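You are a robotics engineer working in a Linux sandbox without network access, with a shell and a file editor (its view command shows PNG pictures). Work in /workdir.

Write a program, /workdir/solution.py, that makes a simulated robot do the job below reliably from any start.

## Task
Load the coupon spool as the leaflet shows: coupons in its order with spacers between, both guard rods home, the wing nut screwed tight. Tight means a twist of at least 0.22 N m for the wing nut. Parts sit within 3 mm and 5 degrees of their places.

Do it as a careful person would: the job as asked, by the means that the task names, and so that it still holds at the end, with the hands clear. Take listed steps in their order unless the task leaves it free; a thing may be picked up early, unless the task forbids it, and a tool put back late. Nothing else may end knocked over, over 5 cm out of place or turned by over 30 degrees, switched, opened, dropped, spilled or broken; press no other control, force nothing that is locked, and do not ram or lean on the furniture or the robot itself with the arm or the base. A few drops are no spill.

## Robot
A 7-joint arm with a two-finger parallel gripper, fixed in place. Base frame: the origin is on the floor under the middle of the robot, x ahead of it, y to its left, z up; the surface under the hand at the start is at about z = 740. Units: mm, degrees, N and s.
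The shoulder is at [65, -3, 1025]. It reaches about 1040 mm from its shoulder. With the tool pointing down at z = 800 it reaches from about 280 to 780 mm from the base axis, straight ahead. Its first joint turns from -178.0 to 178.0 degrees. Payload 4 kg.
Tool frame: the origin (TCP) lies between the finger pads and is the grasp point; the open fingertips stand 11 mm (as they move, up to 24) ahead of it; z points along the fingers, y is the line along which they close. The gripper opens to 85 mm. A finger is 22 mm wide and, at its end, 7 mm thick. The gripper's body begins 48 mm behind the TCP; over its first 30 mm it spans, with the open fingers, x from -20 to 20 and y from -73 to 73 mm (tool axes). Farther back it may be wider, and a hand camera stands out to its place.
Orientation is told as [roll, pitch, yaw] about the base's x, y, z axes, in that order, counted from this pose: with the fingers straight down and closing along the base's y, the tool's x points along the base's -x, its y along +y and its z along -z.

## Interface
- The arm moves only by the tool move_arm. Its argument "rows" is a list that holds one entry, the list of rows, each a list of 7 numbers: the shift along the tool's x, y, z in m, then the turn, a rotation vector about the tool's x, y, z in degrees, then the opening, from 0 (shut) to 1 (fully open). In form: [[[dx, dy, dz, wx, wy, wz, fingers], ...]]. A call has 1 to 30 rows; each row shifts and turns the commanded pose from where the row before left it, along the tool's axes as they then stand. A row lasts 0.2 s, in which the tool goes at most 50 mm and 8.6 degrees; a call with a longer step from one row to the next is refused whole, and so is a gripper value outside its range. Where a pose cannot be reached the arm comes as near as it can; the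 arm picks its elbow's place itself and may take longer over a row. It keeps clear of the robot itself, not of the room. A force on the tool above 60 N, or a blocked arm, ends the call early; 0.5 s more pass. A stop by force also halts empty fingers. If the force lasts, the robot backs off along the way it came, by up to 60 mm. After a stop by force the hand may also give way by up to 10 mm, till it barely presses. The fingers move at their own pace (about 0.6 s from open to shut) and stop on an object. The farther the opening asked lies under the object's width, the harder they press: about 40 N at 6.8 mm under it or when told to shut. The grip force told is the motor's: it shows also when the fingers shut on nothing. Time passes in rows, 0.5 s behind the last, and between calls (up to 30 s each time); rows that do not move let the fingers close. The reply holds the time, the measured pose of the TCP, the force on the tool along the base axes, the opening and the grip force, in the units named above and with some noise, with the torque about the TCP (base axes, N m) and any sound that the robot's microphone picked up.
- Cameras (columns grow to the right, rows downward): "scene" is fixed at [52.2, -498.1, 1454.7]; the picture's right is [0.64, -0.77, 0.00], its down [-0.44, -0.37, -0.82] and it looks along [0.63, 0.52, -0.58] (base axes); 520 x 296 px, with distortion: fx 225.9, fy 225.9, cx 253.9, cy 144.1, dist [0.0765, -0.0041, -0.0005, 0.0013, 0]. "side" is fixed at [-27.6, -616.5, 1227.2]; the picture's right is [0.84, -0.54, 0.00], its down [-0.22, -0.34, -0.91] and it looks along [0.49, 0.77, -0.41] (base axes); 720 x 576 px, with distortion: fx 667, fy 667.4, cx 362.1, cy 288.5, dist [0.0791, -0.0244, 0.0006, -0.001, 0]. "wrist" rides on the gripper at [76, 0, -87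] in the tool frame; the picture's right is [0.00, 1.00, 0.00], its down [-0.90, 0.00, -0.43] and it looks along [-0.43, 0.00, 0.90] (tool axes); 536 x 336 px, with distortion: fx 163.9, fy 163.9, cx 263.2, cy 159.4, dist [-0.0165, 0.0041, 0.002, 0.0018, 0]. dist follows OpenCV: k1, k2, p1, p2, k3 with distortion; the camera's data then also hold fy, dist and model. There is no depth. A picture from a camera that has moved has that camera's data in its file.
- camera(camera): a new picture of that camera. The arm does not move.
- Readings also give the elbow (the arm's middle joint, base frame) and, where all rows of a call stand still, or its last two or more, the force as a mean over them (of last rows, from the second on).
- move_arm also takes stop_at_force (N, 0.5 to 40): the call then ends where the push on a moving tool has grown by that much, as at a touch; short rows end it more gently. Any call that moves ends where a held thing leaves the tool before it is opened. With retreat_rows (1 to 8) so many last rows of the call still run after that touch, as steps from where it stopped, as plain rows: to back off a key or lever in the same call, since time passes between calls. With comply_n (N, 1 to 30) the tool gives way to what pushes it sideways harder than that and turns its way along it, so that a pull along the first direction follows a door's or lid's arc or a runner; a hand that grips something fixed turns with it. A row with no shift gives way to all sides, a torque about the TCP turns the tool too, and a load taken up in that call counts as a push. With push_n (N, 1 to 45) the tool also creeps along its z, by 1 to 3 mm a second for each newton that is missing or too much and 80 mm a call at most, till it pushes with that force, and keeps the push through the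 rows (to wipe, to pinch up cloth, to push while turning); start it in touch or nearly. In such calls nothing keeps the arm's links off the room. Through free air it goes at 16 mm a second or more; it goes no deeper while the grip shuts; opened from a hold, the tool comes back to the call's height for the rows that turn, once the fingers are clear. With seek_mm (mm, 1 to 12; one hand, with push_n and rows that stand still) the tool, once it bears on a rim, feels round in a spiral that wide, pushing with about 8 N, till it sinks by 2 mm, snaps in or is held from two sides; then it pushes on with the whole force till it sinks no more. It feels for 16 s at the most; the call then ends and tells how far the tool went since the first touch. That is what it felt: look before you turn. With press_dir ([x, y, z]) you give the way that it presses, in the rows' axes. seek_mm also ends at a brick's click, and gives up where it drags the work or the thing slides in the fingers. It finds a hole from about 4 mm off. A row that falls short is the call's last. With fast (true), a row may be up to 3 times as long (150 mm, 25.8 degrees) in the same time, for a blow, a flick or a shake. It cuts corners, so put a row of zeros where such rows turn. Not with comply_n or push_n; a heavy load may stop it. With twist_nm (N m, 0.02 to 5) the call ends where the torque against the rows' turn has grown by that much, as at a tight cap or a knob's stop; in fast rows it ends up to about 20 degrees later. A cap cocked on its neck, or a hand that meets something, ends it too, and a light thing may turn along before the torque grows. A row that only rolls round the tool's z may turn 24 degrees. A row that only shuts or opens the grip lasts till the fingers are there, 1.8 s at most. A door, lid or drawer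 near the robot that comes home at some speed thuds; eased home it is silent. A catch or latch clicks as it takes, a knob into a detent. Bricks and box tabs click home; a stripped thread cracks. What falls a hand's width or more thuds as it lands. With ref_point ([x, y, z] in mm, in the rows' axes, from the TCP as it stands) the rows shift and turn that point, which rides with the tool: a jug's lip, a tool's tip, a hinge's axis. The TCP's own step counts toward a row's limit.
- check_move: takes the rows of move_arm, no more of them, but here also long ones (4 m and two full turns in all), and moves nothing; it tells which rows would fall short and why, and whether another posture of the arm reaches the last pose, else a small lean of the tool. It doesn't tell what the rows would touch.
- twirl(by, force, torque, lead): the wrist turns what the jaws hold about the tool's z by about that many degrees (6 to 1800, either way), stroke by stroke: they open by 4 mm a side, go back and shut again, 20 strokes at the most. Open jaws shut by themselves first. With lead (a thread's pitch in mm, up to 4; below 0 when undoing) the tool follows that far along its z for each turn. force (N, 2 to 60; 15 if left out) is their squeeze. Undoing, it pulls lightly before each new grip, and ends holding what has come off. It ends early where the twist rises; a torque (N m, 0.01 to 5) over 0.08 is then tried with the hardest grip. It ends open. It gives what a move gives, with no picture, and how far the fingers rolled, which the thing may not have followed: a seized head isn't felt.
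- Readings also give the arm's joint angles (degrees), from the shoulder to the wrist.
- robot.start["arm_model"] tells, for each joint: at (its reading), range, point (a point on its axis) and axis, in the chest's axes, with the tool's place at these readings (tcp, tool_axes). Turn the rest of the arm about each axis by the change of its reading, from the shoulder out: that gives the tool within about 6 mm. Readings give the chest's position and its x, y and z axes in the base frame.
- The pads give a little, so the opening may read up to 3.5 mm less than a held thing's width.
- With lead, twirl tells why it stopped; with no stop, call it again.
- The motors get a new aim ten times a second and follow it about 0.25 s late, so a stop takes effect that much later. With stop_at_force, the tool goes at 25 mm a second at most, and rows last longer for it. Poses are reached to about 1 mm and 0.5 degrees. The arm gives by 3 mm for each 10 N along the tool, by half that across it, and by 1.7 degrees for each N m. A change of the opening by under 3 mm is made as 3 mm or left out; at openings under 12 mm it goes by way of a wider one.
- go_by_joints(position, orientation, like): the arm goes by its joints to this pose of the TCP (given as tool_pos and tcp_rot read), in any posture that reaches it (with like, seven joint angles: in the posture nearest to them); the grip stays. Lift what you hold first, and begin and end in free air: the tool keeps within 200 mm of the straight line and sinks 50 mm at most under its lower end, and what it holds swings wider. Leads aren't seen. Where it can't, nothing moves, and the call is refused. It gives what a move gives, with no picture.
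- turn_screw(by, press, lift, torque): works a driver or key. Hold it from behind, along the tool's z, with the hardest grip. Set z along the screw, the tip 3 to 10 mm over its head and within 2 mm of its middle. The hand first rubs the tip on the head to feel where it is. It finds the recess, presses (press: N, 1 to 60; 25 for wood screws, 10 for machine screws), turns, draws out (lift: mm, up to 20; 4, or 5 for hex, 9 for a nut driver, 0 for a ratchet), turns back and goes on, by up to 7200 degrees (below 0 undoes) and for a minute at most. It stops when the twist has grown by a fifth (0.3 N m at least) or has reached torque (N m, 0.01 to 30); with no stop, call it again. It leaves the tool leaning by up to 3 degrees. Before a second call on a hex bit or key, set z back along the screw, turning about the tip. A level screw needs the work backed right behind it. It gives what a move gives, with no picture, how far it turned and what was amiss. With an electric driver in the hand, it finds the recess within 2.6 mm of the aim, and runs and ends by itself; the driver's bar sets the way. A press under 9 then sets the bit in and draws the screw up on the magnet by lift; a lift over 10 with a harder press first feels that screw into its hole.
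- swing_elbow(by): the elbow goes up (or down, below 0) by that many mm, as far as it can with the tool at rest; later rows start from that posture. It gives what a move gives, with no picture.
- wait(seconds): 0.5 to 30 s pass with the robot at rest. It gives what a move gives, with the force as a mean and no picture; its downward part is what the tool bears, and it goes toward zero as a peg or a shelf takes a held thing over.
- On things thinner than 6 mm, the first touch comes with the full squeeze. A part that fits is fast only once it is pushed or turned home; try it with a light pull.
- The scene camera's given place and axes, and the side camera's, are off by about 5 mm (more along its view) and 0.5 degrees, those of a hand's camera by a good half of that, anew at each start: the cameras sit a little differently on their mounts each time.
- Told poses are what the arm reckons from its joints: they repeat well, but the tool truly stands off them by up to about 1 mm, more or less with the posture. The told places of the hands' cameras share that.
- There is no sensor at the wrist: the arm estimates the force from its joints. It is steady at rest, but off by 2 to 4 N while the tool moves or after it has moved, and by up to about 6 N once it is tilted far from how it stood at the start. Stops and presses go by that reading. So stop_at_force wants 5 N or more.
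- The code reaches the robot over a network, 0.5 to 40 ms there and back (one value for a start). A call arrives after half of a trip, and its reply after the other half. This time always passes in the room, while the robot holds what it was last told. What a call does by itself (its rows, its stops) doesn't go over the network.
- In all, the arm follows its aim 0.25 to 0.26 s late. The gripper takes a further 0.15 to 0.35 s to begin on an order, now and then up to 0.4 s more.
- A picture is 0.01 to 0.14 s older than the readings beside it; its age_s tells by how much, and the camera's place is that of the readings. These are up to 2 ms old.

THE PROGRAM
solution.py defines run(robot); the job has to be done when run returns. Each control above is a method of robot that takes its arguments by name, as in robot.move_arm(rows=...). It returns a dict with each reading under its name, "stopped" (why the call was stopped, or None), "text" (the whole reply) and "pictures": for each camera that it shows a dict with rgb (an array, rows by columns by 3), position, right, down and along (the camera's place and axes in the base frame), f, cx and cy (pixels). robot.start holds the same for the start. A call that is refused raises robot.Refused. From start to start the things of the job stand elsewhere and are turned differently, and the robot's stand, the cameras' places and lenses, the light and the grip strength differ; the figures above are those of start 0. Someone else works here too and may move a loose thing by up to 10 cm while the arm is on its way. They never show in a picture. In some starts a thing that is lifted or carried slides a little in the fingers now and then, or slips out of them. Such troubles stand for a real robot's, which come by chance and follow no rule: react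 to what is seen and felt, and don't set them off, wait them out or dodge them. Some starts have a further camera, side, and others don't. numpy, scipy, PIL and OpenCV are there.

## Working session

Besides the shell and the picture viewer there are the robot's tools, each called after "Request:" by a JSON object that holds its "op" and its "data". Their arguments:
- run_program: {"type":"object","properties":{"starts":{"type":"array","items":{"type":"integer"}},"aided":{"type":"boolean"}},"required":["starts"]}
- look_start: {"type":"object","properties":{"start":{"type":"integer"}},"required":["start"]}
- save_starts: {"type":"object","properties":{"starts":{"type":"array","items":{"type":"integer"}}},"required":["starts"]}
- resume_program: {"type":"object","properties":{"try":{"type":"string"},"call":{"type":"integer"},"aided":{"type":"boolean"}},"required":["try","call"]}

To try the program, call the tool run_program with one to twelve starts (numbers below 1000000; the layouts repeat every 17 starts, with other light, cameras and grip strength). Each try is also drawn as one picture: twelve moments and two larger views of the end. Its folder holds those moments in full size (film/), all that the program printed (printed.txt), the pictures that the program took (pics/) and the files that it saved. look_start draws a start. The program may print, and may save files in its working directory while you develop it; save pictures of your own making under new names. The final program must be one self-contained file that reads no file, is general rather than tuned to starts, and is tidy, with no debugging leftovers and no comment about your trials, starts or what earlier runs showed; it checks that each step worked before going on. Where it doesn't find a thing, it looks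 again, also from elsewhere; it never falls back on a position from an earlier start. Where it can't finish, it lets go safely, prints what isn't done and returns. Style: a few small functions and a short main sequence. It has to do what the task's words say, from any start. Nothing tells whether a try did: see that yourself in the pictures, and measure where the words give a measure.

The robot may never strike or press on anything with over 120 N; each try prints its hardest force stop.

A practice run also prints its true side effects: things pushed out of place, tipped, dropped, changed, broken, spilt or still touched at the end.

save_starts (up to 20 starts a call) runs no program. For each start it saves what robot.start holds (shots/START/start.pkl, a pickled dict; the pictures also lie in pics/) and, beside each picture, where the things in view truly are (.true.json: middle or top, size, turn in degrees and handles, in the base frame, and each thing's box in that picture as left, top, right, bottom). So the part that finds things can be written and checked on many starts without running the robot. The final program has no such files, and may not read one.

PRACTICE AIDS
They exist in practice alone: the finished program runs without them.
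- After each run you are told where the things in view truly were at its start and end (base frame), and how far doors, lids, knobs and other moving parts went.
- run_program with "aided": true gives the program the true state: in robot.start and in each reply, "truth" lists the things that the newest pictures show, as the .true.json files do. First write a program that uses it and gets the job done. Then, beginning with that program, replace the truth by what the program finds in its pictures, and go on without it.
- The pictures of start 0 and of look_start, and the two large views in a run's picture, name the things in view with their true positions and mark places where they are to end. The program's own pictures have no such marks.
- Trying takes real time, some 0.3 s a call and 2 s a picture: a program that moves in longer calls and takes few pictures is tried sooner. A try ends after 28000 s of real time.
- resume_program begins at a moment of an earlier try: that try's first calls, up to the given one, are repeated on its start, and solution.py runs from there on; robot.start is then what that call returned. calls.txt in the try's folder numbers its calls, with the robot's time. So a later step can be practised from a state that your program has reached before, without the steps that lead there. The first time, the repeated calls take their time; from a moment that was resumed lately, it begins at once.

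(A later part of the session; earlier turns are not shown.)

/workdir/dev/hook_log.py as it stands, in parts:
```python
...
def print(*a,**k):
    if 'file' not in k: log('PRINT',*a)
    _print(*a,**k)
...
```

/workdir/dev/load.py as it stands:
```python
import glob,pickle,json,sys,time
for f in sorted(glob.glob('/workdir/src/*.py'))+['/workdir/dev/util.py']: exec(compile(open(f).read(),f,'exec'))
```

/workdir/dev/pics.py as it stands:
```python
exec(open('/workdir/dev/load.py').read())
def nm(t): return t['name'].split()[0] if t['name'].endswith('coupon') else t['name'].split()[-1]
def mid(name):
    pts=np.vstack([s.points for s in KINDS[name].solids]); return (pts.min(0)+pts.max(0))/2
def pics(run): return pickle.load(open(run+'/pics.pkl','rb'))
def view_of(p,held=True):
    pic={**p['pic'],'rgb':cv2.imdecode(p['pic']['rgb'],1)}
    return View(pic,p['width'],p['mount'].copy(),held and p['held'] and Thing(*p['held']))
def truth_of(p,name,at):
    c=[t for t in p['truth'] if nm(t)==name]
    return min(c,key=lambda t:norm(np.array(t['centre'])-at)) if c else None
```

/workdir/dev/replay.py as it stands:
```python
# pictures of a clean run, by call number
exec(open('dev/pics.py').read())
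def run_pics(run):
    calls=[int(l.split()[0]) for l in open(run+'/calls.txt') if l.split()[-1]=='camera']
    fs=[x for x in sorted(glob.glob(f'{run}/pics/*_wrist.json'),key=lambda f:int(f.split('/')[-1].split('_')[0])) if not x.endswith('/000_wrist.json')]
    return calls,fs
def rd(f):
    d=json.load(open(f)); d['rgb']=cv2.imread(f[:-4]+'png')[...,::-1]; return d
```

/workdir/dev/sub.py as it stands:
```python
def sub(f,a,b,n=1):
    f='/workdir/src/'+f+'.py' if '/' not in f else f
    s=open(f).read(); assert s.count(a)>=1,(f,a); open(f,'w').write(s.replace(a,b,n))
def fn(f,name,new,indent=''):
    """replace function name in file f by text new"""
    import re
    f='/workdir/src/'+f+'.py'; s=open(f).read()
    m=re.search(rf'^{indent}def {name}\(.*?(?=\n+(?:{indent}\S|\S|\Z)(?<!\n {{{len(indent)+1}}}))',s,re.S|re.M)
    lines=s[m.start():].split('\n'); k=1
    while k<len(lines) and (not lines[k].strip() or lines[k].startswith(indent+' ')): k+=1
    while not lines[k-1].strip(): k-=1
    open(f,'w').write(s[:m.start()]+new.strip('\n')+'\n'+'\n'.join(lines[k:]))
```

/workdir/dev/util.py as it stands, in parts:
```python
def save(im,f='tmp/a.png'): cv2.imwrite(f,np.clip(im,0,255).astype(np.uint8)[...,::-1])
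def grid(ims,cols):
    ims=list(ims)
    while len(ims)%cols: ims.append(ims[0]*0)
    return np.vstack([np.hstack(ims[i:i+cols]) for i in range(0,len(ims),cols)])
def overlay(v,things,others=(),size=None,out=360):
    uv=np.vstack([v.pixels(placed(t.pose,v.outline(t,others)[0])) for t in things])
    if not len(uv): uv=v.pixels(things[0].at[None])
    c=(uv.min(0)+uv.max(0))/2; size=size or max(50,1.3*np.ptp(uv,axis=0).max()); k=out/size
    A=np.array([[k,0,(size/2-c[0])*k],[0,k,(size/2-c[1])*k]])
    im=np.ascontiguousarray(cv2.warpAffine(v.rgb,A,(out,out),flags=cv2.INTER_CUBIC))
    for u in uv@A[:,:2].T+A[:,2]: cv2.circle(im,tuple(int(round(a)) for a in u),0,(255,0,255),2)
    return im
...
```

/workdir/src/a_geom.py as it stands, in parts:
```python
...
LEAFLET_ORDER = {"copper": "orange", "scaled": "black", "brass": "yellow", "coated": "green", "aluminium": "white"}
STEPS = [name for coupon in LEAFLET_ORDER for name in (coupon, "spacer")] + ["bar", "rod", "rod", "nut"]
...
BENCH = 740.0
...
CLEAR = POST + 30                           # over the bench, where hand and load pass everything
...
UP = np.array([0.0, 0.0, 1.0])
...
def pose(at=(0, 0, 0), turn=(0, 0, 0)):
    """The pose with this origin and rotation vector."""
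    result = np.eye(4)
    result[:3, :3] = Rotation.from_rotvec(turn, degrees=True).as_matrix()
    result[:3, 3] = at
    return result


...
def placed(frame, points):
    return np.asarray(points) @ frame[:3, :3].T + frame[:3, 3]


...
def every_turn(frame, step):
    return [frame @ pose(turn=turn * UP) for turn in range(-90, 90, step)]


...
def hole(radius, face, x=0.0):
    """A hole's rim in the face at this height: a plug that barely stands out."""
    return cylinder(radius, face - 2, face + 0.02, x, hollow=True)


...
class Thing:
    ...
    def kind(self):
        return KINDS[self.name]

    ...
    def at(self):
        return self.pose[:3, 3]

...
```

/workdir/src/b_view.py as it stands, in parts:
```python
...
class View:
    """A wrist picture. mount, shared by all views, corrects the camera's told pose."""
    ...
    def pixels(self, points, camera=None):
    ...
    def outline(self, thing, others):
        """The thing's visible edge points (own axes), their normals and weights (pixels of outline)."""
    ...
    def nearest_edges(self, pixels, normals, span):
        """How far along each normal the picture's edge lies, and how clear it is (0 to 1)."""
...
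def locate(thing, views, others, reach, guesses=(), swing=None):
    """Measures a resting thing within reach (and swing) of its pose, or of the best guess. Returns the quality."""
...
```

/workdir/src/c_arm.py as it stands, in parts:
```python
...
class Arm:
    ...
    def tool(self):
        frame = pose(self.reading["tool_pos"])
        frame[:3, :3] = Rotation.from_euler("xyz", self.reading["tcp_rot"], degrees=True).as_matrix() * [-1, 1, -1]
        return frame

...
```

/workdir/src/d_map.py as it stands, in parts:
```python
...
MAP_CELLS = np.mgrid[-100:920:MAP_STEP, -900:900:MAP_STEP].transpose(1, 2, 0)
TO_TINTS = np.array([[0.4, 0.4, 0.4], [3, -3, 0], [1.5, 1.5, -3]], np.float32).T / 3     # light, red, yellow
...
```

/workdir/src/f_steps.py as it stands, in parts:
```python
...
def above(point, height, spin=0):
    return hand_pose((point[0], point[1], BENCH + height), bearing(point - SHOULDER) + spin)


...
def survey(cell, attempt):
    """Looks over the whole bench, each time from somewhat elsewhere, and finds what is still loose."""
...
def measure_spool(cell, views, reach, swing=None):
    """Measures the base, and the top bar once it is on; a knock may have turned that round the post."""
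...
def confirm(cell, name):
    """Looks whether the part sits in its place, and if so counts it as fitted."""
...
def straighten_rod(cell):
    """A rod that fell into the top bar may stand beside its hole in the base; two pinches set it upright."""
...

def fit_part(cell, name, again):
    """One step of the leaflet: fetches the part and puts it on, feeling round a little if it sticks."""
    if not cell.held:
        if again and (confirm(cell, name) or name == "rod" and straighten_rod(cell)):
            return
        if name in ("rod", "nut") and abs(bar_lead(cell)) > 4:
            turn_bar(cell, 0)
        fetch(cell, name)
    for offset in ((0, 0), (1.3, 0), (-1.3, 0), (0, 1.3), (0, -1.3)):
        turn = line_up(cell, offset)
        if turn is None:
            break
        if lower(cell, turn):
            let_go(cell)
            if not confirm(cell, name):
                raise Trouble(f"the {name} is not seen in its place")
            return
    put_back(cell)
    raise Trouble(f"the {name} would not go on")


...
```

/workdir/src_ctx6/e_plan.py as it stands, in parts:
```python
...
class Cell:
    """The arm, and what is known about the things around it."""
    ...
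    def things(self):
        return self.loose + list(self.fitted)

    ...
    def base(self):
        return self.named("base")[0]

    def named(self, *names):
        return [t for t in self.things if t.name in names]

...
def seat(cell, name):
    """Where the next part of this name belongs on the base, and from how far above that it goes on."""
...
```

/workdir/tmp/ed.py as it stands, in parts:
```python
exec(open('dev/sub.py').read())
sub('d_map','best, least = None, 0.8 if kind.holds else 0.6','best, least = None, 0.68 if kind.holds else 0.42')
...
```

```bash
cd /workdir; cat >> dev/replay.py <<'E'
def first_survey(run):
    global view_from
    calls,fs=run_pics(run); it=iter(fs)
    class R: start=dict(tool_pos=[300,300,1000],tcp_rot=[0,0,0],width=85)
    cell=Cell(R)
    def view_from(cell,tool): return View(rd(next(it)),85,cell.mount)
    survey(cell,0); return cell,dict(zip(calls,fs))
def put_on(cell,n):
    for name in STEPS[len(cell.fitted):n]:
        cell.loose.remove(next(t for t in cell.loose if t.name==name)) if any(t.name==name for t in cell.loose) else 0
        p=seat(cell,name)[0]; cell.fitted[Thing(name,cell.base.pose@p)]=p
E
python3 - <<'E'
exec(open('dev/replay.py').read())
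cell,F=first_survey('runs/037_start110'); print([(t.name,t.at.round().tolist()) for t in cell.loose])
put_on(cell,11); T=[]
for c in (281,284,303):
    view=View(rd(F[c]),85,cell.mount); measure_spool(cell,[view],5)
    if c==303:
        p=seat(cell,'rod')[0]; cell.fitted[Thing('rod',cell.base.pose@p)]=p
    place=cell.base.pose@seat(cell,'rod')[0]; part=Thing('rod',place)
    q=locate(part,[view],cell.things,1.5); pts,_,L=view.outline(part,cell.things)
    print(c,q,part.at-place[:3,3],L.sum(),L[pts[:,2]>0].sum(),L[pts[:,2]<-129].sum())
    T+= [overlay(view,[part],cell.things,out=480),overlay(view,[part],cell.things,size=250,out=480)]
save(grid(T[::2]+T[1::2],3))
E
```

```text
[('base', [445.0, 397.0, 740.0]), ('board', [271.0, 543.0, 740.0]), ('holder', [686.0, 291.0, 740.0]), ('leaflet', [585.0, 556.0, 740.0]), ('copper', [249.0, 487.0, 762.0]), ('brass', [177.0, 550.0, 762.0]), ('coated', [326.0, 519.0, 762.0]), ('aluminium', [255.0, 582.0, 762.0]), ('bar', [295.0, 266.0, 740.0]), ('nut', [570.0, 331.0, 750.0]), ('spacer', [546.0, 81.0, 740.0]), ('spacer', [420.0, 217.0, 740.0]), ('spacer', [501.0, 99.0, 740.0]), ('spacer', [368.0, 178.0, 740.0]), ('spacer', [429.0, 159.0, 740.0]), ('scaled', [332.0, 614.0, 762.0]), ('rod', [664.0, 309.0, 874.0]), ('rod', [712.0, 275.0, 874.0])]
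281 0.28106840449030945 [ 2.83 -1.14 -0.  ] 62.292643866053226 41.838275299526174 0.0
284 0.5518470924357134 [-0.1  -2.46  0.  ] 42.94691865579797 41.67683571511119 0.0
303 0.7843415184493251 [-1.81 -0.3  -0.  ] 58.96296791926173 41.354070250053894 0.0
```

View /workdir/tmp/a.png

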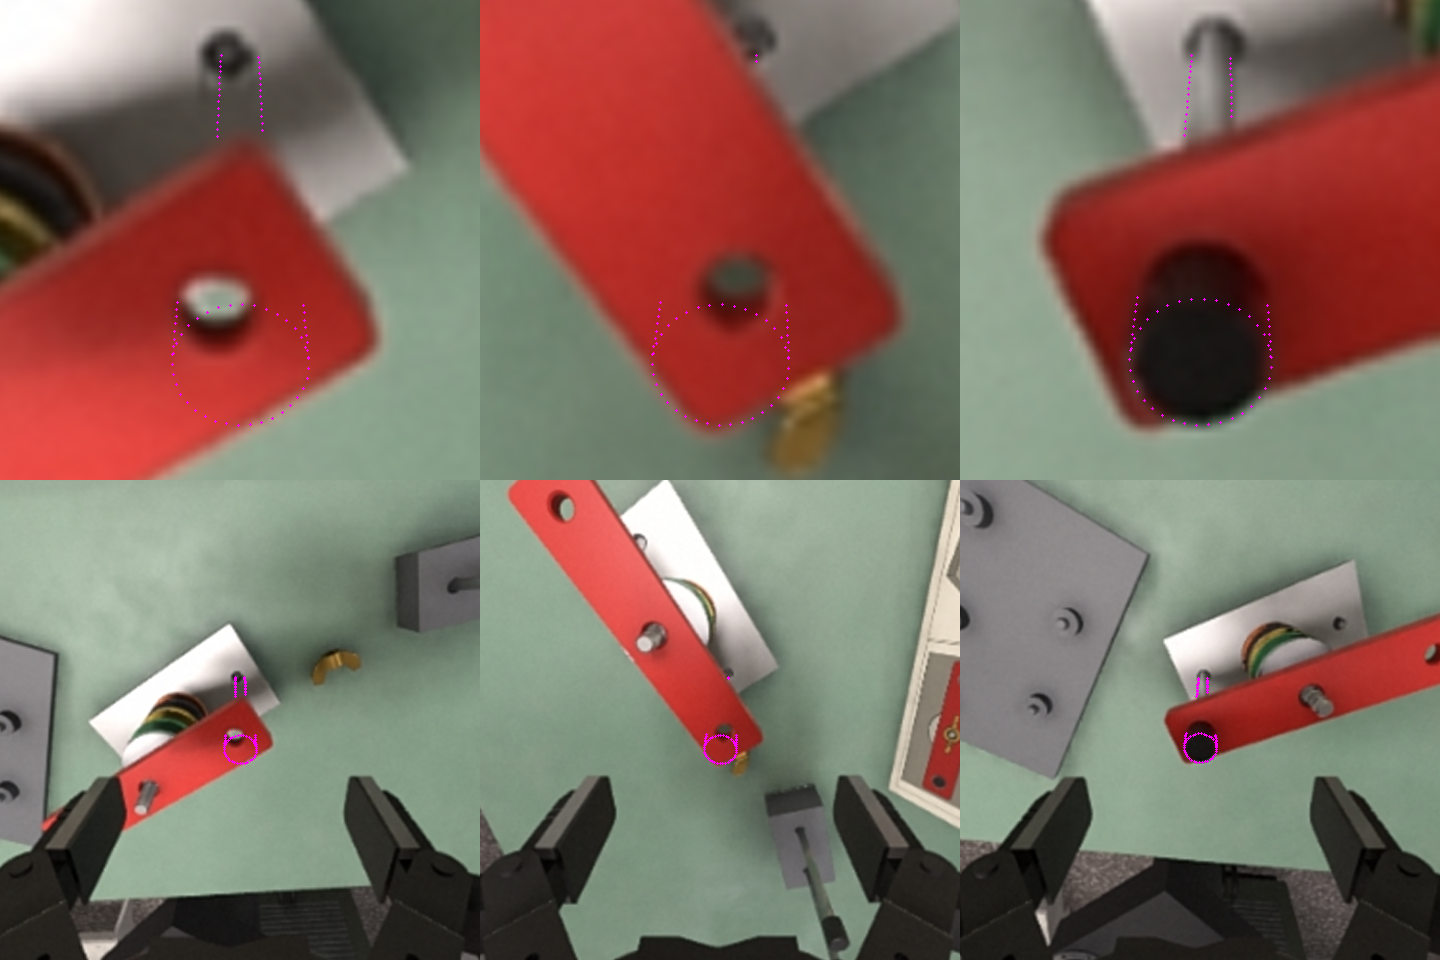

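```bash
cd /workdir; cat > dev/test_confirm.py <<'E'
# confirm's scores with the part present and absent
import os; os.environ['OMP_NUM_THREADS']=os.environ['OPENBLAS_NUM_THREADS']='1'
exec(open('dev/pics.py').read())
from multiprocessing import Pool
cv2.setNumThreads(1)
def cell_of(p):
    class R: start=dict(tool_pos=[300,300,1000],tcp_rot=[0,0,0],width=85)
    cell=Cell(R); T=[Thing(n,q.copy()) for n,q in p['things']]; cell.loose=T
    if not cell.named('base'): return None
    b=cell.base; on=[t for t in T if t.kind.holds and t.at[2]>768 and norm((t.at-b.at)[:2])<(66 if t.name=='rod' else 4)]
    if [t.name for t in on]!=STEPS[:len(on)]: return None
    cell.loose=[t for t in T if t not in on]; cell.fitted={t:inv(b.pose)@t.pose for t in on}
    return cell
def judge(cell,name,view):
    covered = list(cell.fitted)[-1:] if name in (*LEAFLET_ORDER, "bar") else []
    cov=max([0]+[locate(Thing(t.name, t.pose), [view], cell.things[:-1], 1.5) for t in covered])
    place = cell.base.pose @ seat(cell, name)[0]
    part, guesses = Thing(name, place), every_turn(place, 3) if name in ("bar", "nut") else []
    q=locate(part, [view], cell.things, 1.5, guesses)
    return part,q,cov,norm(part.at - place[:3, 3])
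def there(p,part):
    c=placed(part.pose,mid(part.name)); t=truth_of(p,part.name,c)
    return bool(t) and norm(np.array(t['centre'])-c)<6
def one(run):
    out=[]
    for p in pics(run)[12:]:
        if p['held'] or not p['things'] or not p['truth'] or p['width']<80: continue
        cell=cell_of(p)
        if not cell or len(cell.fitted)==len(STEPS): continue
        v=view_of(p)
        if abs(v.tool[2,3]-BENCH-CLEAR-15)>12 or norm((v.tool[:3,3]-cell.base.at)[:2])>70: continue
        try: measure_spool(cell,[v],5)
        except Trouble: continue
        for k in range(2):
            n=len(cell.fitted)
            if n==len(STEPS): break
            part,q,cov,off=judge(cell,STEPS[n],v); real=there(p,part)
            out.append(dict(run=run,call=p['call'],n=n,name=part.name,q=q,cov=cov,off=off,real=real,pose=part.pose,things=[(t.name,t.pose) for t in cell.things]))
            if not real: break
            cell.fitted[part]=inv(cell.base.pose)@part.pose
    return out
if __name__=='__main__':
    with Pool(2) as p: R=[r for o in p.imap(one,sys.argv[1:]) for r in o]
    pickle.dump(R,open('tmp/confirm.pkl','wb'))
    for n,name in enumerate(STEPS):
        P=np.sort([r['q'] for r in R if r['n']==n and r['real']]); N=sorted([(round(r['q'],2),round(r['cov'],2),round(r['off'],1)) for r in R if r['n']==n and not r['real']])
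        print(n,name,'present',len(P),P[:4],np.median(P).round(2),'absent',len(N),[tuple(map(float,x)) for x in N[-4:]])
E
time python3 dev/test_confirm.py $(for d in runs/03[0-6]_start* runs/02[4-9]_start*; do [ -f $d/pics.pkl ] && [ $(wc -l < $d/calls.txt) -gt 500 ] && echo $d; done)
```

```text
0 copper present 33 [0.91 0.91 0.91 0.91] 0.94 absent 15 [(0.26, 0.0, 4.5), (0.28, 0.0, 3.3), (0.29, 0.0, 1.3), (0.29, 0.0, 2.7)]
1 spacer present 35 [0.   0.   0.   0.95] 1.0 absent 86 [(0.41, 0.0, 4.0), (0.41, 0.0, 4.6), (0.45, 0.0, 4.9), (0.54, 0.0, 5.0)]
2 scaled present 33 [0.48 0.54 0.54 0.56] 0.7 absent 46 [(0.52, 0.89, 4.5), (0.55, 0.98, 3.9), (0.94, 0.0, 3.8), (0.98, 0.0, 2.6)]
3 spacer present 32 [0.82 0.91 0.92 0.94] 0.97 absent 43 [(0.2, 0.0, 2.4), (0.2, 0.0, 2.6), (0.21, 0.0, 2.2), (0.21, 0.0, 2.6)]
4 brass present 32 [0.79 0.86 0.88 0.89] 0.94 absent 44 [(0.48, 0.98, 3.4), (0.49, 0.97, 6.4), (0.51, 0.96, 3.5), (0.55, 0.92, 3.5)]
5 spacer present 32 [0.85 0.88 0.88 0.89] 0.96 absent 34 [(0.48, 0.0, 0.4), (0.5, 0.0, 0.8), (0.5, 0.0, 0.8), (0.5, 0.0, 4.8)]
6 coated present 32 [0.8  0.8  0.8  0.81] 0.86 absent 45 [(0.59, 0.91, 4.3), (0.61, 0.94, 3.6), (0.61, 0.97, 3.4), (0.66, 0.91, 3.9)]
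7 spacer present 31 [0.82 0.87 0.87 0.88] 0.91 absent 59 [(0.37, 0.0, 0.3), (0.38, 0.0, 0.4), (0.44, 0.0, 0.4), (0.52, 0.0, 0.4)]
8 aluminium present 31 [0.62 0.65 0.66 0.66] 0.77 absent 43 [(0.45, 0.96, 4.7), (0.46, 0.94, 3.9), (0.47, 0.99, 4.0), (0.5, 0.92, 4.5)]
9 spacer present 30 [0.7  0.74 0.76 0.79] 0.83 absent 38 [(0.5, 0.0, 0.1), (0.52, 0.0, 0.6), (0.52, 0.0, 0.9), (0.55, 0.0, 0.8)]
10 bar present 29 [0.79 0.8  0.83 0.84] 0.9 absent 65 [(0.36, 0.82, 3.6), (0.37, 0.82, 2.7), (0.37, 0.82, 3.2), (0.4, 0.97, 3.1)]
11 rod present 29 [0.7  0.73 0.75 0.78] 0.93 absent 77 [(0.49, 0.0, 7.2), (0.5, 0.0, 4.7), (0.51, 0.0, 5.8), (0.57, 0.0, 4.9)]
12 rod present 27 [0.66 0.67 0.71 0.71] 0.88 absent 170 [(0.44, 0.0, 6.2), (0.46, 0.0, 8.5), (0.48, 0.0, 4.9), (0.51, 0.0, 4.4)]
13 nut present 27 [0.53 0.62 0.62 0.62] 0.69 absent 38 [(0.37, 0.0, 2.9), (0.37, 0.0, 3.3), (0.41, 0.0, 3.4), (0.43, 0.0, 2.7)]
real	2m32.366s
user	4m56.214s
sys	0m1.041s
```

```bash
cd /workdir; cat > dev/show_confirm.py <<'E'
exec(open('dev/pics.py').read())
R=pickle.load(open('tmp/confirm.pkl','rb'))
def tile(r):
    p=next(p for p in pics(r['run']) if p['call']==r['call']); v=view_of(p)
    im=overlay(v,[Thing(r['name'],r['pose'])],[Thing(*t) for t in r['things']],size=80,out=300)
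    cv2.putText(im,f"{r['run'][5:]}:{r['call']} {r['name']} {int(r['real'])}",(3,14),0,.45,(255,255,0),1); cv2.putText(im,f"{r['q']:.2f} {r['cov']:.2f} {r['off']:.1f}",(3,30),0,.45,(255,255,0),1); return im
S=lambda name,real:sorted([r for r in R if r['name']==name and r['real']==real],key=lambda r:r['q']*(1 if real else -1))
save(grid([tile(r) for r in S('spacer',False)[:5]+S('spacer',True)[:5]+S('scaled',False)[:2]+S('scaled',True)[:3]],5))
for name in 'scaled brass coated aluminium bar'.split(): print(name,sorted((round(r['q']-r['cov'],2),round(r['q'],2)) for r in S(name,True))[:4])
print([ (name,np.sort([r['off'] for r in S(name,True)])[-3:]) for name in set(STEPS)])
E
python3 dev/show_confirm.py | sed 's/np.float64//g'
```

```text
scaled [((0.36), (0.48)), ((0.39), (0.56)), ((0.4), (0.54)), ((0.42), (0.54))]
brass [((0.46), (0.91)), ((0.46), (0.95)), ((0.47), (0.93)), ((0.47), (0.95))]
coated [((0.48), (0.9)), ((0.49), (0.88)), ((0.5), (0.82)), ((0.5), (0.83))]
aluminium [((-0.03), (0.66)), ((0.13), (0.73)), ((0.16), (0.71)), ((0.19), (0.74))]
bar [((0.53), (0.9)), ((0.56), (0.92)), ((0.57), (0.79)), ((0.58), (0.9))]
[('brass', array([0.77, 0.91, 0.94])), ('coated', array([0.83, 0.89, 0.93])), ('scaled', array([1.84, 1.92, 2.74])), ('nut', array([0.99, 1.  , 1.05])), ('bar', array([0.92, 0.93, 1.37])), ('aluminium', array([1.14, 1.14, 1.25])), ('rod', array([1.87, 2.26, 2.44])), ('spacer', array([1.39, 1.48, 1.49])), ('copper', array([1.05, 1.13, 1.25]))]
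```

View /workdir/tmp/a.png

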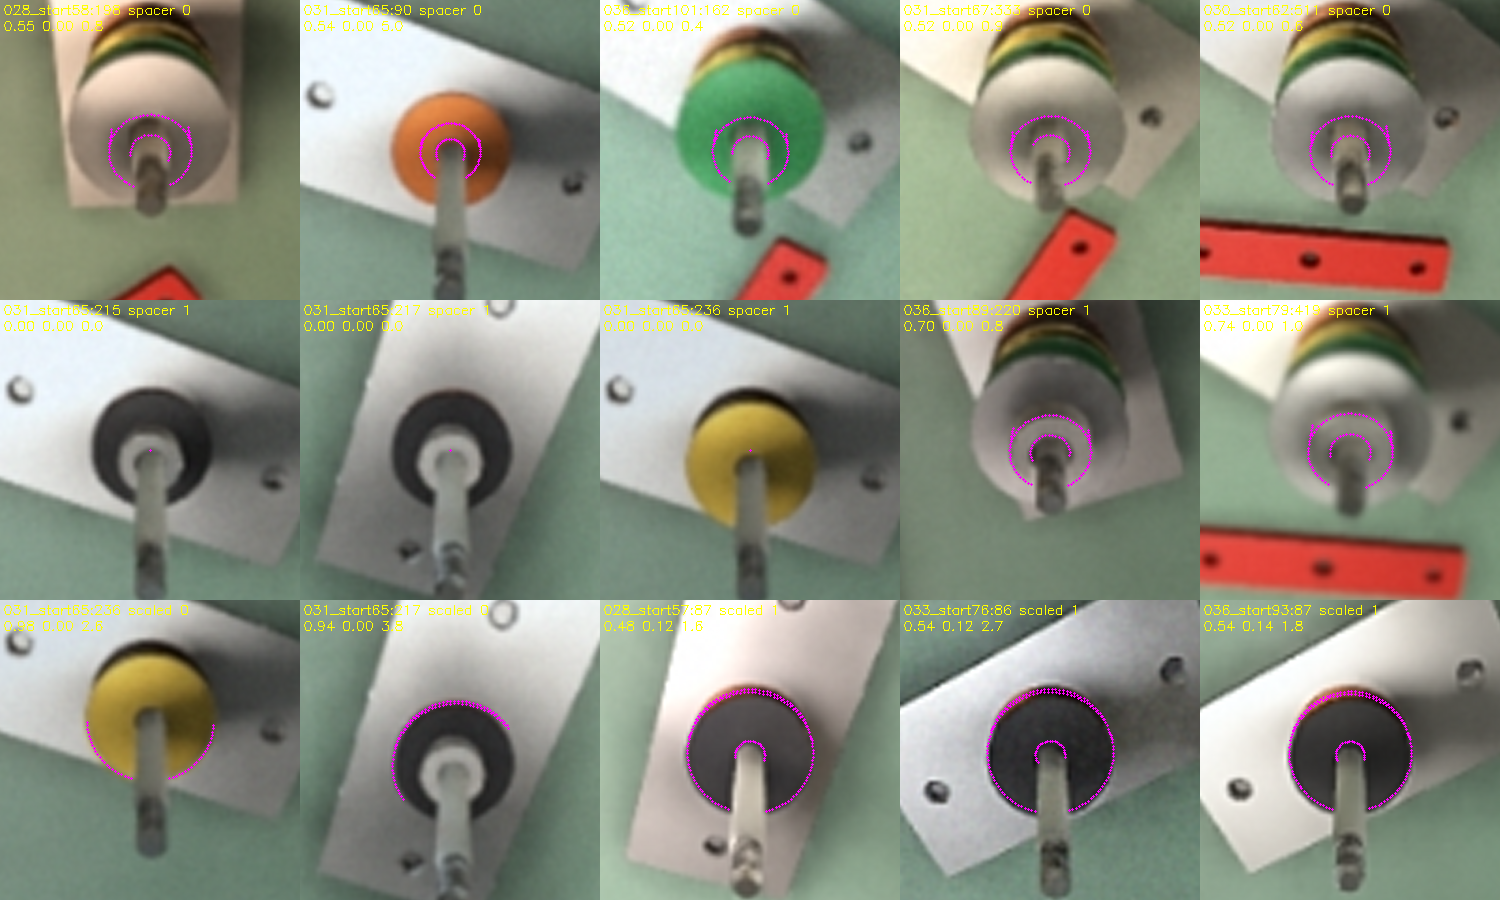

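```bash
cd /workdir; cat > dev/test_confirm2.py <<'E'
import os; os.environ['OMP_NUM_THREADS']=os.environ['OPENBLAS_NUM_THREADS']='1'
exec(open('dev/pics.py').read())
from multiprocessing import Pool
cv2.setNumThreads(1)
R=[r for r in pickle.load(open('tmp/confirm.pkl','rb')) if not(r['run'].endswith('031_start65') and r['call']>150)]
def ft(thing,view,others,mask=None):
    points, normals, length = view.outline(thing, others)
    if mask: m=mask(points); points,normals,length=points[m],normals[m],length[m]
    if len(points)<3: return np.zeros(2)
    shift, clear = view.nearest_edges(view.pixels(placed(thing.pose, points)), normals, 1.5)
    return np.array([(length * np.sqrt(clear) * (np.abs(shift) < 0.8)).sum(),length.sum()])
def tint(view,pts):
    px=view.pixels(pts).astype(np.float32)[None]
    return np.median(np.log(cv2.remap(view.rgb,px,None,cv2.INTER_LINEAR)[0]+12)@TO_TINTS,0)
def one(run):
    P={p['call']:p for p in pics(run)}; out=[]
    for r in R:
        if r['run']!=run: continue
        v=view_of(P[r['call']]); T=[Thing(*t) for t in r['things']]; part=Thing(r['name'],r['pose'])
        a=ft(part,v,T,lambda p:norm(p[:,:2],axis=1)>6.5); r['outer']=a[0]/max(a[1],1)
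        base=next(t for t in T if t.name=='base')
        under=[t for t in T if t.kind.thick and t.at[2]>768 and norm((t.at-base.at)[:2])<4][-1:] or [base]
        h=sum(ft(t,v,T)-ft(t,v,T+[part]) for t in under); r['hid']=h[0]/max(h[1],1e-3); r['hidlen']=h[1]
        top=part.kind.solids[0].points; ring=top[top[:,2]>top[:,2].max()-.1]*[.75,.75,1]
        r['tint']=tint(v,placed(part.pose,ring)); 
        out.append(r)
    return out
with Pool(2) as p: R=[r for o in p.imap(one,sorted({r['run'] for r in R})) for r in o]
pickle.dump(R,open('tmp/confirm2.pkl','wb'))
for n,name in enumerate(STEPS):
    for real in (1,0):
        S=[r for r in R if r['n']==n and r['real']==real]; pc=lambda f:np.percentile([f(r) for r in S],[0,50,100])
        print(n,name,real,'q',pc(lambda r:r['q']),'outer',pc(lambda r:r['outer']),'hid',pc(lambda r:r['hid']),'len',pc(lambda r:r['hidlen'])[0].round(),'light',pc(lambda r:r['tint'][0]),'red',pc(lambda r:r['tint'][1]))
E
python3 dev/test_confirm2.py
```

```text
0 copper 1 q [0.91 0.94 0.99] outer [0.9  0.94 0.99] hid [0.06 0.16 0.31] len 32.0 light [1.79 1.91 1.98] red [0.43 0.55 0.66]
0 copper 0 q [0.1  0.19 0.29] outer [0.08 0.11 0.28] hid [0.73 0.9  1.  ] len 31.0 light [1.91 2.   2.15] red [0.   0.01 0.04]
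1 spacer 1 q [0.95 1.   1.  ] outer [0.97 1.   1.  ] hid [0.02 0.11 0.49] len 7.0 light [2.   2.08 2.18] red [-0.07  0.04  0.13]
1 spacer 0 q [0.09 0.26 0.54] outer [0.08 0.2  0.36] hid [0.   0.97 1.  ] len 0.0 light [1.7  1.87 2.12] red [0.   0.39 0.65]
2 scaled 1 q [0.48 0.7  0.89] outer [0.5  0.72 0.88] hid [0.04 0.1  0.17] len 36.0 light [1.63 1.69 1.79] red [-0.09  0.03  0.12]
2 scaled 0 q [0.35 0.43 0.55] outer [0.35 0.43 0.54] hid [0.81 0.99 1.  ] len 36.0 light [1.61 1.89 2.06] red [0.31 0.54 0.64]
3 spacer 1 q [0.82 0.97 1.  ] outer [0.89 0.98 1.  ] hid [0.   0.12 0.64] len 8.0 light [1.99 2.07 2.17] red [-0.08  0.03  0.12]
3 spacer 0 q [0.11 0.17 0.21] outer [0.04 0.1  0.14] hid [0.03 0.65 1.  ] len 6.0 light [1.63 1.74 1.86] red [-0.1   0.03  0.13]
4 brass 1 q [0.79 0.94 0.98] outer [0.82 0.94 0.98] hid [0.12 0.24 0.49] len 40.0 light [1.86 1.96 2.05] red [0.07 0.19 0.28]
4 brass 0 q [0.25 0.39 0.55] outer [0.18 0.35 0.53] hid [0.8  0.96 1.  ] len 38.0 light [1.6  1.68 1.87] red [-0.09  0.04  0.13]
5 spacer 1 q [0.85 0.96 1.  ] outer [0.88 0.97 1.  ] hid [0.02 0.08 0.54] len 5.0 light [1.97 2.04 2.16] red [-0.08  0.04  0.13]
5 spacer 0 q [0.17 0.31 0.5 ] outer [0.1  0.25 0.46] hid [0.28 0.89 1.  ] len 5.0 light [1.82 1.9  1.99] red [0.03 0.15 0.26]
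6 coated 1 q [0.8  0.86 0.95] outer [0.8  0.9  0.97] hid [0.06 0.17 0.32] len 44.0 light [1.76 1.83 1.9 ] red [-0.7  -0.58 -0.47]
6 coated 0 q [0.2  0.48 0.66] outer [0.1  0.48 0.67] hid [0.66 0.95 1.  ] len 44.0 light [1.81 1.93 2.07] red [0.05 0.18 0.27]
7 spacer 1 q [0.82 0.91 1.  ] outer [0.86 0.94 1.  ] hid [0.01 0.12 0.46] len 8.0 light [1.91 2.04 2.18] red [-0.09  0.03  0.12]
7 spacer 0 q [0.1  0.26 0.52] outer [0.02 0.14 0.37] hid [-0.    0.48  0.98] len 8.0 light [1.73 1.79 2.06] red [-0.56 -0.39 -0.14]
8 aluminium 1 q [0.62 0.77 0.93] outer [0.66 0.8  0.94] hid [0.05 0.19 0.45] len 50.0 light [1.93 2.02 2.1 ] red [-0.1   0.02  0.11]
8 aluminium 0 q [0.23 0.38 0.5 ] outer [0.23 0.37 0.53] hid [0.49 0.9  1.  ] len 48.0 light [1.75 1.83 1.94] red [-0.64 -0.52 -0.04]
9 spacer 1 q [0.7  0.83 0.99] outer [0.65 0.83 0.99] hid [0.02 0.31 0.7 ] len 5.0 light [1.92 2.02 2.18] red [-0.08  0.04  0.13]
9 spacer 0 q [0.16 0.39 0.55] outer [0.07 0.27 0.45] hid [0.05 0.66 0.98] len 5.0 light [1.8  1.89 2.16] red [-0.1   0.03  0.1 ]
10 bar 1 q [0.79 0.9  0.94] outer [0.82 0.91 0.95] hid [0.06 0.11 0.19] len 54.0 light [1.71 1.8  1.94] red [1.   1.09 1.26]
10 bar 0 q [0.13 0.21 0.4 ] outer [0.12 0.2  0.4 ] hid [0.45 0.81 0.99] len 50.0 light [1.88 1.99 2.1 ] red [-0.16  0.01  0.11]
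11 rod 1 q [0.7  0.93 0.98] outer [0.73 0.98 0.98] hid [-0.    0.11  0.32] len 18.0 light [1.33 1.46 1.76] red [-0.01  0.11  0.34]
11 rod 0 q [0.13 0.27 0.57] outer [0.07 0.29 0.59] hid [0.57 0.89 1.  ] len 16.0 light [1.35 1.78 1.96] red [0.34 1.05 1.31]
12 rod 1 q [0.66 0.88 0.99] outer [0.67 0.95 0.99] hid [0.   0.12 0.36] len 18.0 light [1.37 1.45 1.75] red [-0.02  0.1   0.29]
12 rod 0 q [0.   0.3  0.51] outer [0.   0.32 0.55] hid [0.   0.83 1.  ] len 0.0 light [0.99 1.79 2.08] red [-0.2   1.07  1.27]
13 nut 1 q [0.53 0.69 0.81] outer [0.58 0.72 0.84] hid [0.03 0.24 0.5 ] len 11.0 light [1.53 1.65 1.76] red [0.16 0.27 0.35]
13 nut 0 q [0.17 0.27 0.43] outer [0.14 0.24 0.44] hid [0.48 0.83 0.99] len 11.0 light [1.63 1.77 1.9 ] red [-0.04  0.98  1.26]
```

```bash
cd /workdir; cat > dev/t.py <<'E'
import pickle,numpy as np
np.set_printoptions(precision=2,suppress=True,linewidth=200)
R=pickle.load(open('tmp/confirm2.pkl','rb'))
for label,f in (('q-hid',lambda r:r['q']-r['hid']),('q-hid/2',lambda r:r['q']-r['hid']/2),('q-w*hid',lambda r:r['q']-r['hid']*r['hidlen']/(r['hidlen']+15)),('outer-w*hid',lambda r:r['outer']-r['hid']*r['hidlen']/(r['hidlen']+15))):
    print(label)
    for name in dict.fromkeys(r['name'] for r in R):
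        S=[r for r in R if r['name']==name]
        print('  ',name,np.sort([f(r) for r in S if r['real']])[:3],np.sort([f(r) for r in S if not r['real'] and r['off']<3.5]+[-9]*3)[-3:])
E
python3 dev/t.py
```

```text
q-hid
   copper [0.62 0.66 0.68] [-0.63 -0.63 -0.62]
   spacer [0.14 0.23 0.24] [0.26 0.28 0.32]
   scaled [0.39 0.41 0.49] [-0.51 -0.48 -0.42]
   brass [0.47 0.54 0.54] [-0.47 -0.47 -0.46]
   coated [0.51 0.52 0.57] [-0.46 -0.45 -0.34]
   aluminium [0.35 0.38 0.43] [-9.   -0.68 -0.61]
   bar [0.68 0.69 0.69] [-0.37 -0.34 -0.29]
   rod [0.35 0.43 0.47] [-0.08 -0.05  0.  ]
   nut [0.14 0.29 0.3 ] [-0.32 -0.22 -0.17]
q-hid/2
   copper [0.77 0.8  0.8 ] [-0.2  -0.19 -0.17]
   spacer [0.49 0.5  0.53] [0.31 0.36 0.39]
   scaled [0.44 0.48 0.52] [-0.02  0.02  0.04]
   brass [0.67 0.71 0.71] [-0.02 -0.01  0.  ]
   coated [0.67 0.67 0.69] [0.02 0.05 0.14]
   aluminium [0.52 0.52 0.54] [-9.   -0.22 -0.16]
   bar [0.74 0.76 0.76] [-0.05 -0.04 -0.01]
   rod [0.53 0.58 0.59] [0.11 0.13 0.16]
   nut [0.39 0.41 0.48] [0.02 0.02 0.13]
q-w*hid
   copper [0.72 0.75 0.75] [-0.4  -0.35 -0.35]
   spacer [0.48 0.49 0.53] [0.31 0.38 0.43]
   scaled [0.42 0.45 0.51] [-0.26 -0.22 -0.19]
   brass [0.58 0.6  0.62] [-0.26 -0.25 -0.23]
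   coated [0.58 0.59 0.62] [-0.23 -0.22 -0.12]
   aluminium [0.44 0.45 0.47] [-9.   -0.49 -0.43]
   bar [0.71 0.71 0.72] [-0.27 -0.25 -0.21]
   rod [0.47 0.54 0.54] [0.06 0.09 0.09]
   nut [0.34 0.36 0.42] [-0.06  0.06  0.15]
outer-w*hid
   copper [0.71 0.74 0.74] [-0.42 -0.35 -0.35]
   spacer [0.43 0.45 0.49] [0.25 0.28 0.31]
   scaled [0.44 0.5  0.56] [-0.3  -0.27 -0.25]
   brass [0.58 0.63 0.63] [-0.28 -0.28 -0.27]
   coated [0.62 0.63 0.64] [-0.25 -0.24 -0.11]
   aluminium [0.44 0.48 0.49] [-9.   -0.49 -0.44]
   bar [0.73 0.74 0.74] [-0.27 -0.26 -0.22]
   rod [0.53 0.59 0.59] [0.03 0.03 0.29]
   nut [0.37 0.39 0.42] [-0.03  0.03  0.15]
```

```bash
cd /workdir; python3 - <<'E'
exec(open('dev/sub.py').read())
fn('b_view','quality','''
def evidence(thing, views, others):
    """How much of the thing's outline the pictures bear out, and how much of it should show (pixels)."""
    sums = np.zeros(2)
    for view in views:
        points, normals, length = view.outline(thing, others)
        if len(points) >= 5:
            shift, clear = view.nearest_edges(view.pixels(placed(thing.pose, points)), normals, 1.5)
            sums += length @ (np.sqrt(clear) * (np.abs(shift) < 0.8)), length.sum()
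    return sums


def quality(thing, views, others):
    """The share of the thing's visible edges that the pictures bear out."""
    found, total = evidence(thing, views, others)
    return found / max(total, 25)
''')
fn('f_steps','confirm','''
def seen_through(cell, part, view):
    """The share of the edges under the part that show in the picture, although the part would hide them."""
    under = [t for t in (cell.base, *cell.fitted) if t.name != "rod"][-1]
    found, total = evidence(under, [view], cell.things) - evidence(under, [view], cell.things + [part])
    return found / max(total, 1)


def confirm(cell, name, least=0.42):
    """Looks whether the part sits in its place, and if so counts it as fitted."""
    cell.arm.opening = 85
    for spin in (0, 90):
        view = view_from(cell, above((cell.base.pose @ seat(cell, name)[0])[:3, 3], CLEAR + 15, spin))
        measure_spool(cell, [view], 5)
        place = cell.base.pose @ seat(cell, name)[0]
        part, guesses = Thing(name, place), every_turn(place, 3) if name in ("bar", "nut") else []
        support = locate(part, [view], cell.things, 1.5, guesses)
        if support > max(least, 0.27 + seen_through(cell, part, view) / 2) and norm(part.at - place[:3, 3]) < 3.2:
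            cell.fitted[part] = inv(cell.base.pose) @ part.pose
            return True
    return False
''')
sub('f_steps','''        if again and (confirm(cell, name) or name == "rod" and straighten_rod(cell)):
            return
''','''        if again and fell_into_place(cell, name):
            return
''')
sub('f_steps','''def fit_part(''','''def fell_into_place(cell, name):
    """Whether a part that was lost sight of is on the spool. The bare post looks much like a spacer's hole."""
    return confirm(cell, name, 0.62 if name == "spacer" else 0.42) or name == "rod" and straighten_rod(cell)


def fit_part(''')
E
python3 - <<'E'
exec(open('dev/replay.py').read())
cell,F=first_survey('runs/037_start110')
put_on(cell,11); T=[]
for c in (281,284,303):
    view=View(rd(F[c]),85,cell.mount); measure_spool(cell,[view],5)
    if c==303:
        p=seat(cell,'rod')[0]; cell.fitted[Thing('rod',cell.base.pose@p)]=p
    place=cell.base.pose@seat(cell,'rod')[0]; part=Thing('rod',place)
    q=locate(part,[view],cell.things,1.5); print(c,q,seen_through(cell,part,view))
    proud = Thing('rod',cell.base.pose @ seat(cell, "rod")[0] @ pose(12 * UP)); print('  proud',locate(proud,[view],cell.things,6),seen_through(cell,proud,view))
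_l=locate
def locate(thing,views,*a,**k):
    q=_l(thing,views,*a,**k)
    if thing.name=='scaled': print('scaled',thing.at,q); T.append(overlay(views[0],[thing],a[0],size=80,out=300))
    return q
_c=colour_map
def colour_map(*a):
    global M; M=_c(*a); return M
cell,F=first_survey('runs/037_start102'); print([(t.name,t.at.round().tolist()) for t in cell.loose])
i,j=((np.array([480,340])-MAP_CELLS[0,0])/2.5).astype(int)
for k in ('black','grey','white'): T.append(cv2.resize(np.repeat(M[k][i-75:i+75,j-75:j+75,None]*255.,3,2),(300,300),interpolation=0))
T+=[cv2.resize(rd(F[c])['rgb'][:,100:436],(300,300)) for c in list(F)[5:9]]
save(grid(T,5))
E
```

```text
281 0.28106840449030945 0.9478310263544758
  proud 0.40361527705236305 0.958203498697861
284 0.5518470924357133 0.9591298031687636
  proud 0.5401196539218209 0.9227301875982052
303 0.7843415184493252 0.2452450012101554
  proud 0.6110462889902156 0.2727023660328142
scaled [555.43 399.62 762.  ] 0.4152144181412527
scaled [ 540.16 -471.73  740.  ] 0.23030657578713462
scaled [ 494.17 -482.38  740.  ] 0.24596767750342377
scaled [ 492.65 -466.31  740.  ] 0.2735172567726317
scaled [ 487.69 -451.92  740.  ] 0.26943564093191846
scaled [ 584.86 -451.54  740.  ] 0.35200028645656184
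[('base', [476.0, 111.0, 740.0]), ('board', [477.0, 343.0, 740.0]), ('holder', [493.0, -148.0, 740.0]), ('leaflet', [691.0, 15.0, 740.0]), ('copper', [442.0, 294.0, 762.0]), ('brass', [388.0, 373.0, 762.0]), ('coated', [525.0, 306.0, 762.0]), ('aluminium', [471.0, 385.0, 762.0]), ('bar', [572.0, 23.0, 740.0]), ('nut', [425.0, -25.0, 740.0]), ('spacer', [424.0, -127.0, 740.0]), ('spacer', [364.0, 31.0, 740.0]), ('spacer', [289.0, -56.0, 740.0]), ('spacer', [302.0, 62.0, 740.0]), ('spacer', [283.0, -126.0, 740.0]), ('rod', [500.0, -122.0, 874.0]), ('rod', [490.0, -180.0, 874.0])]
```

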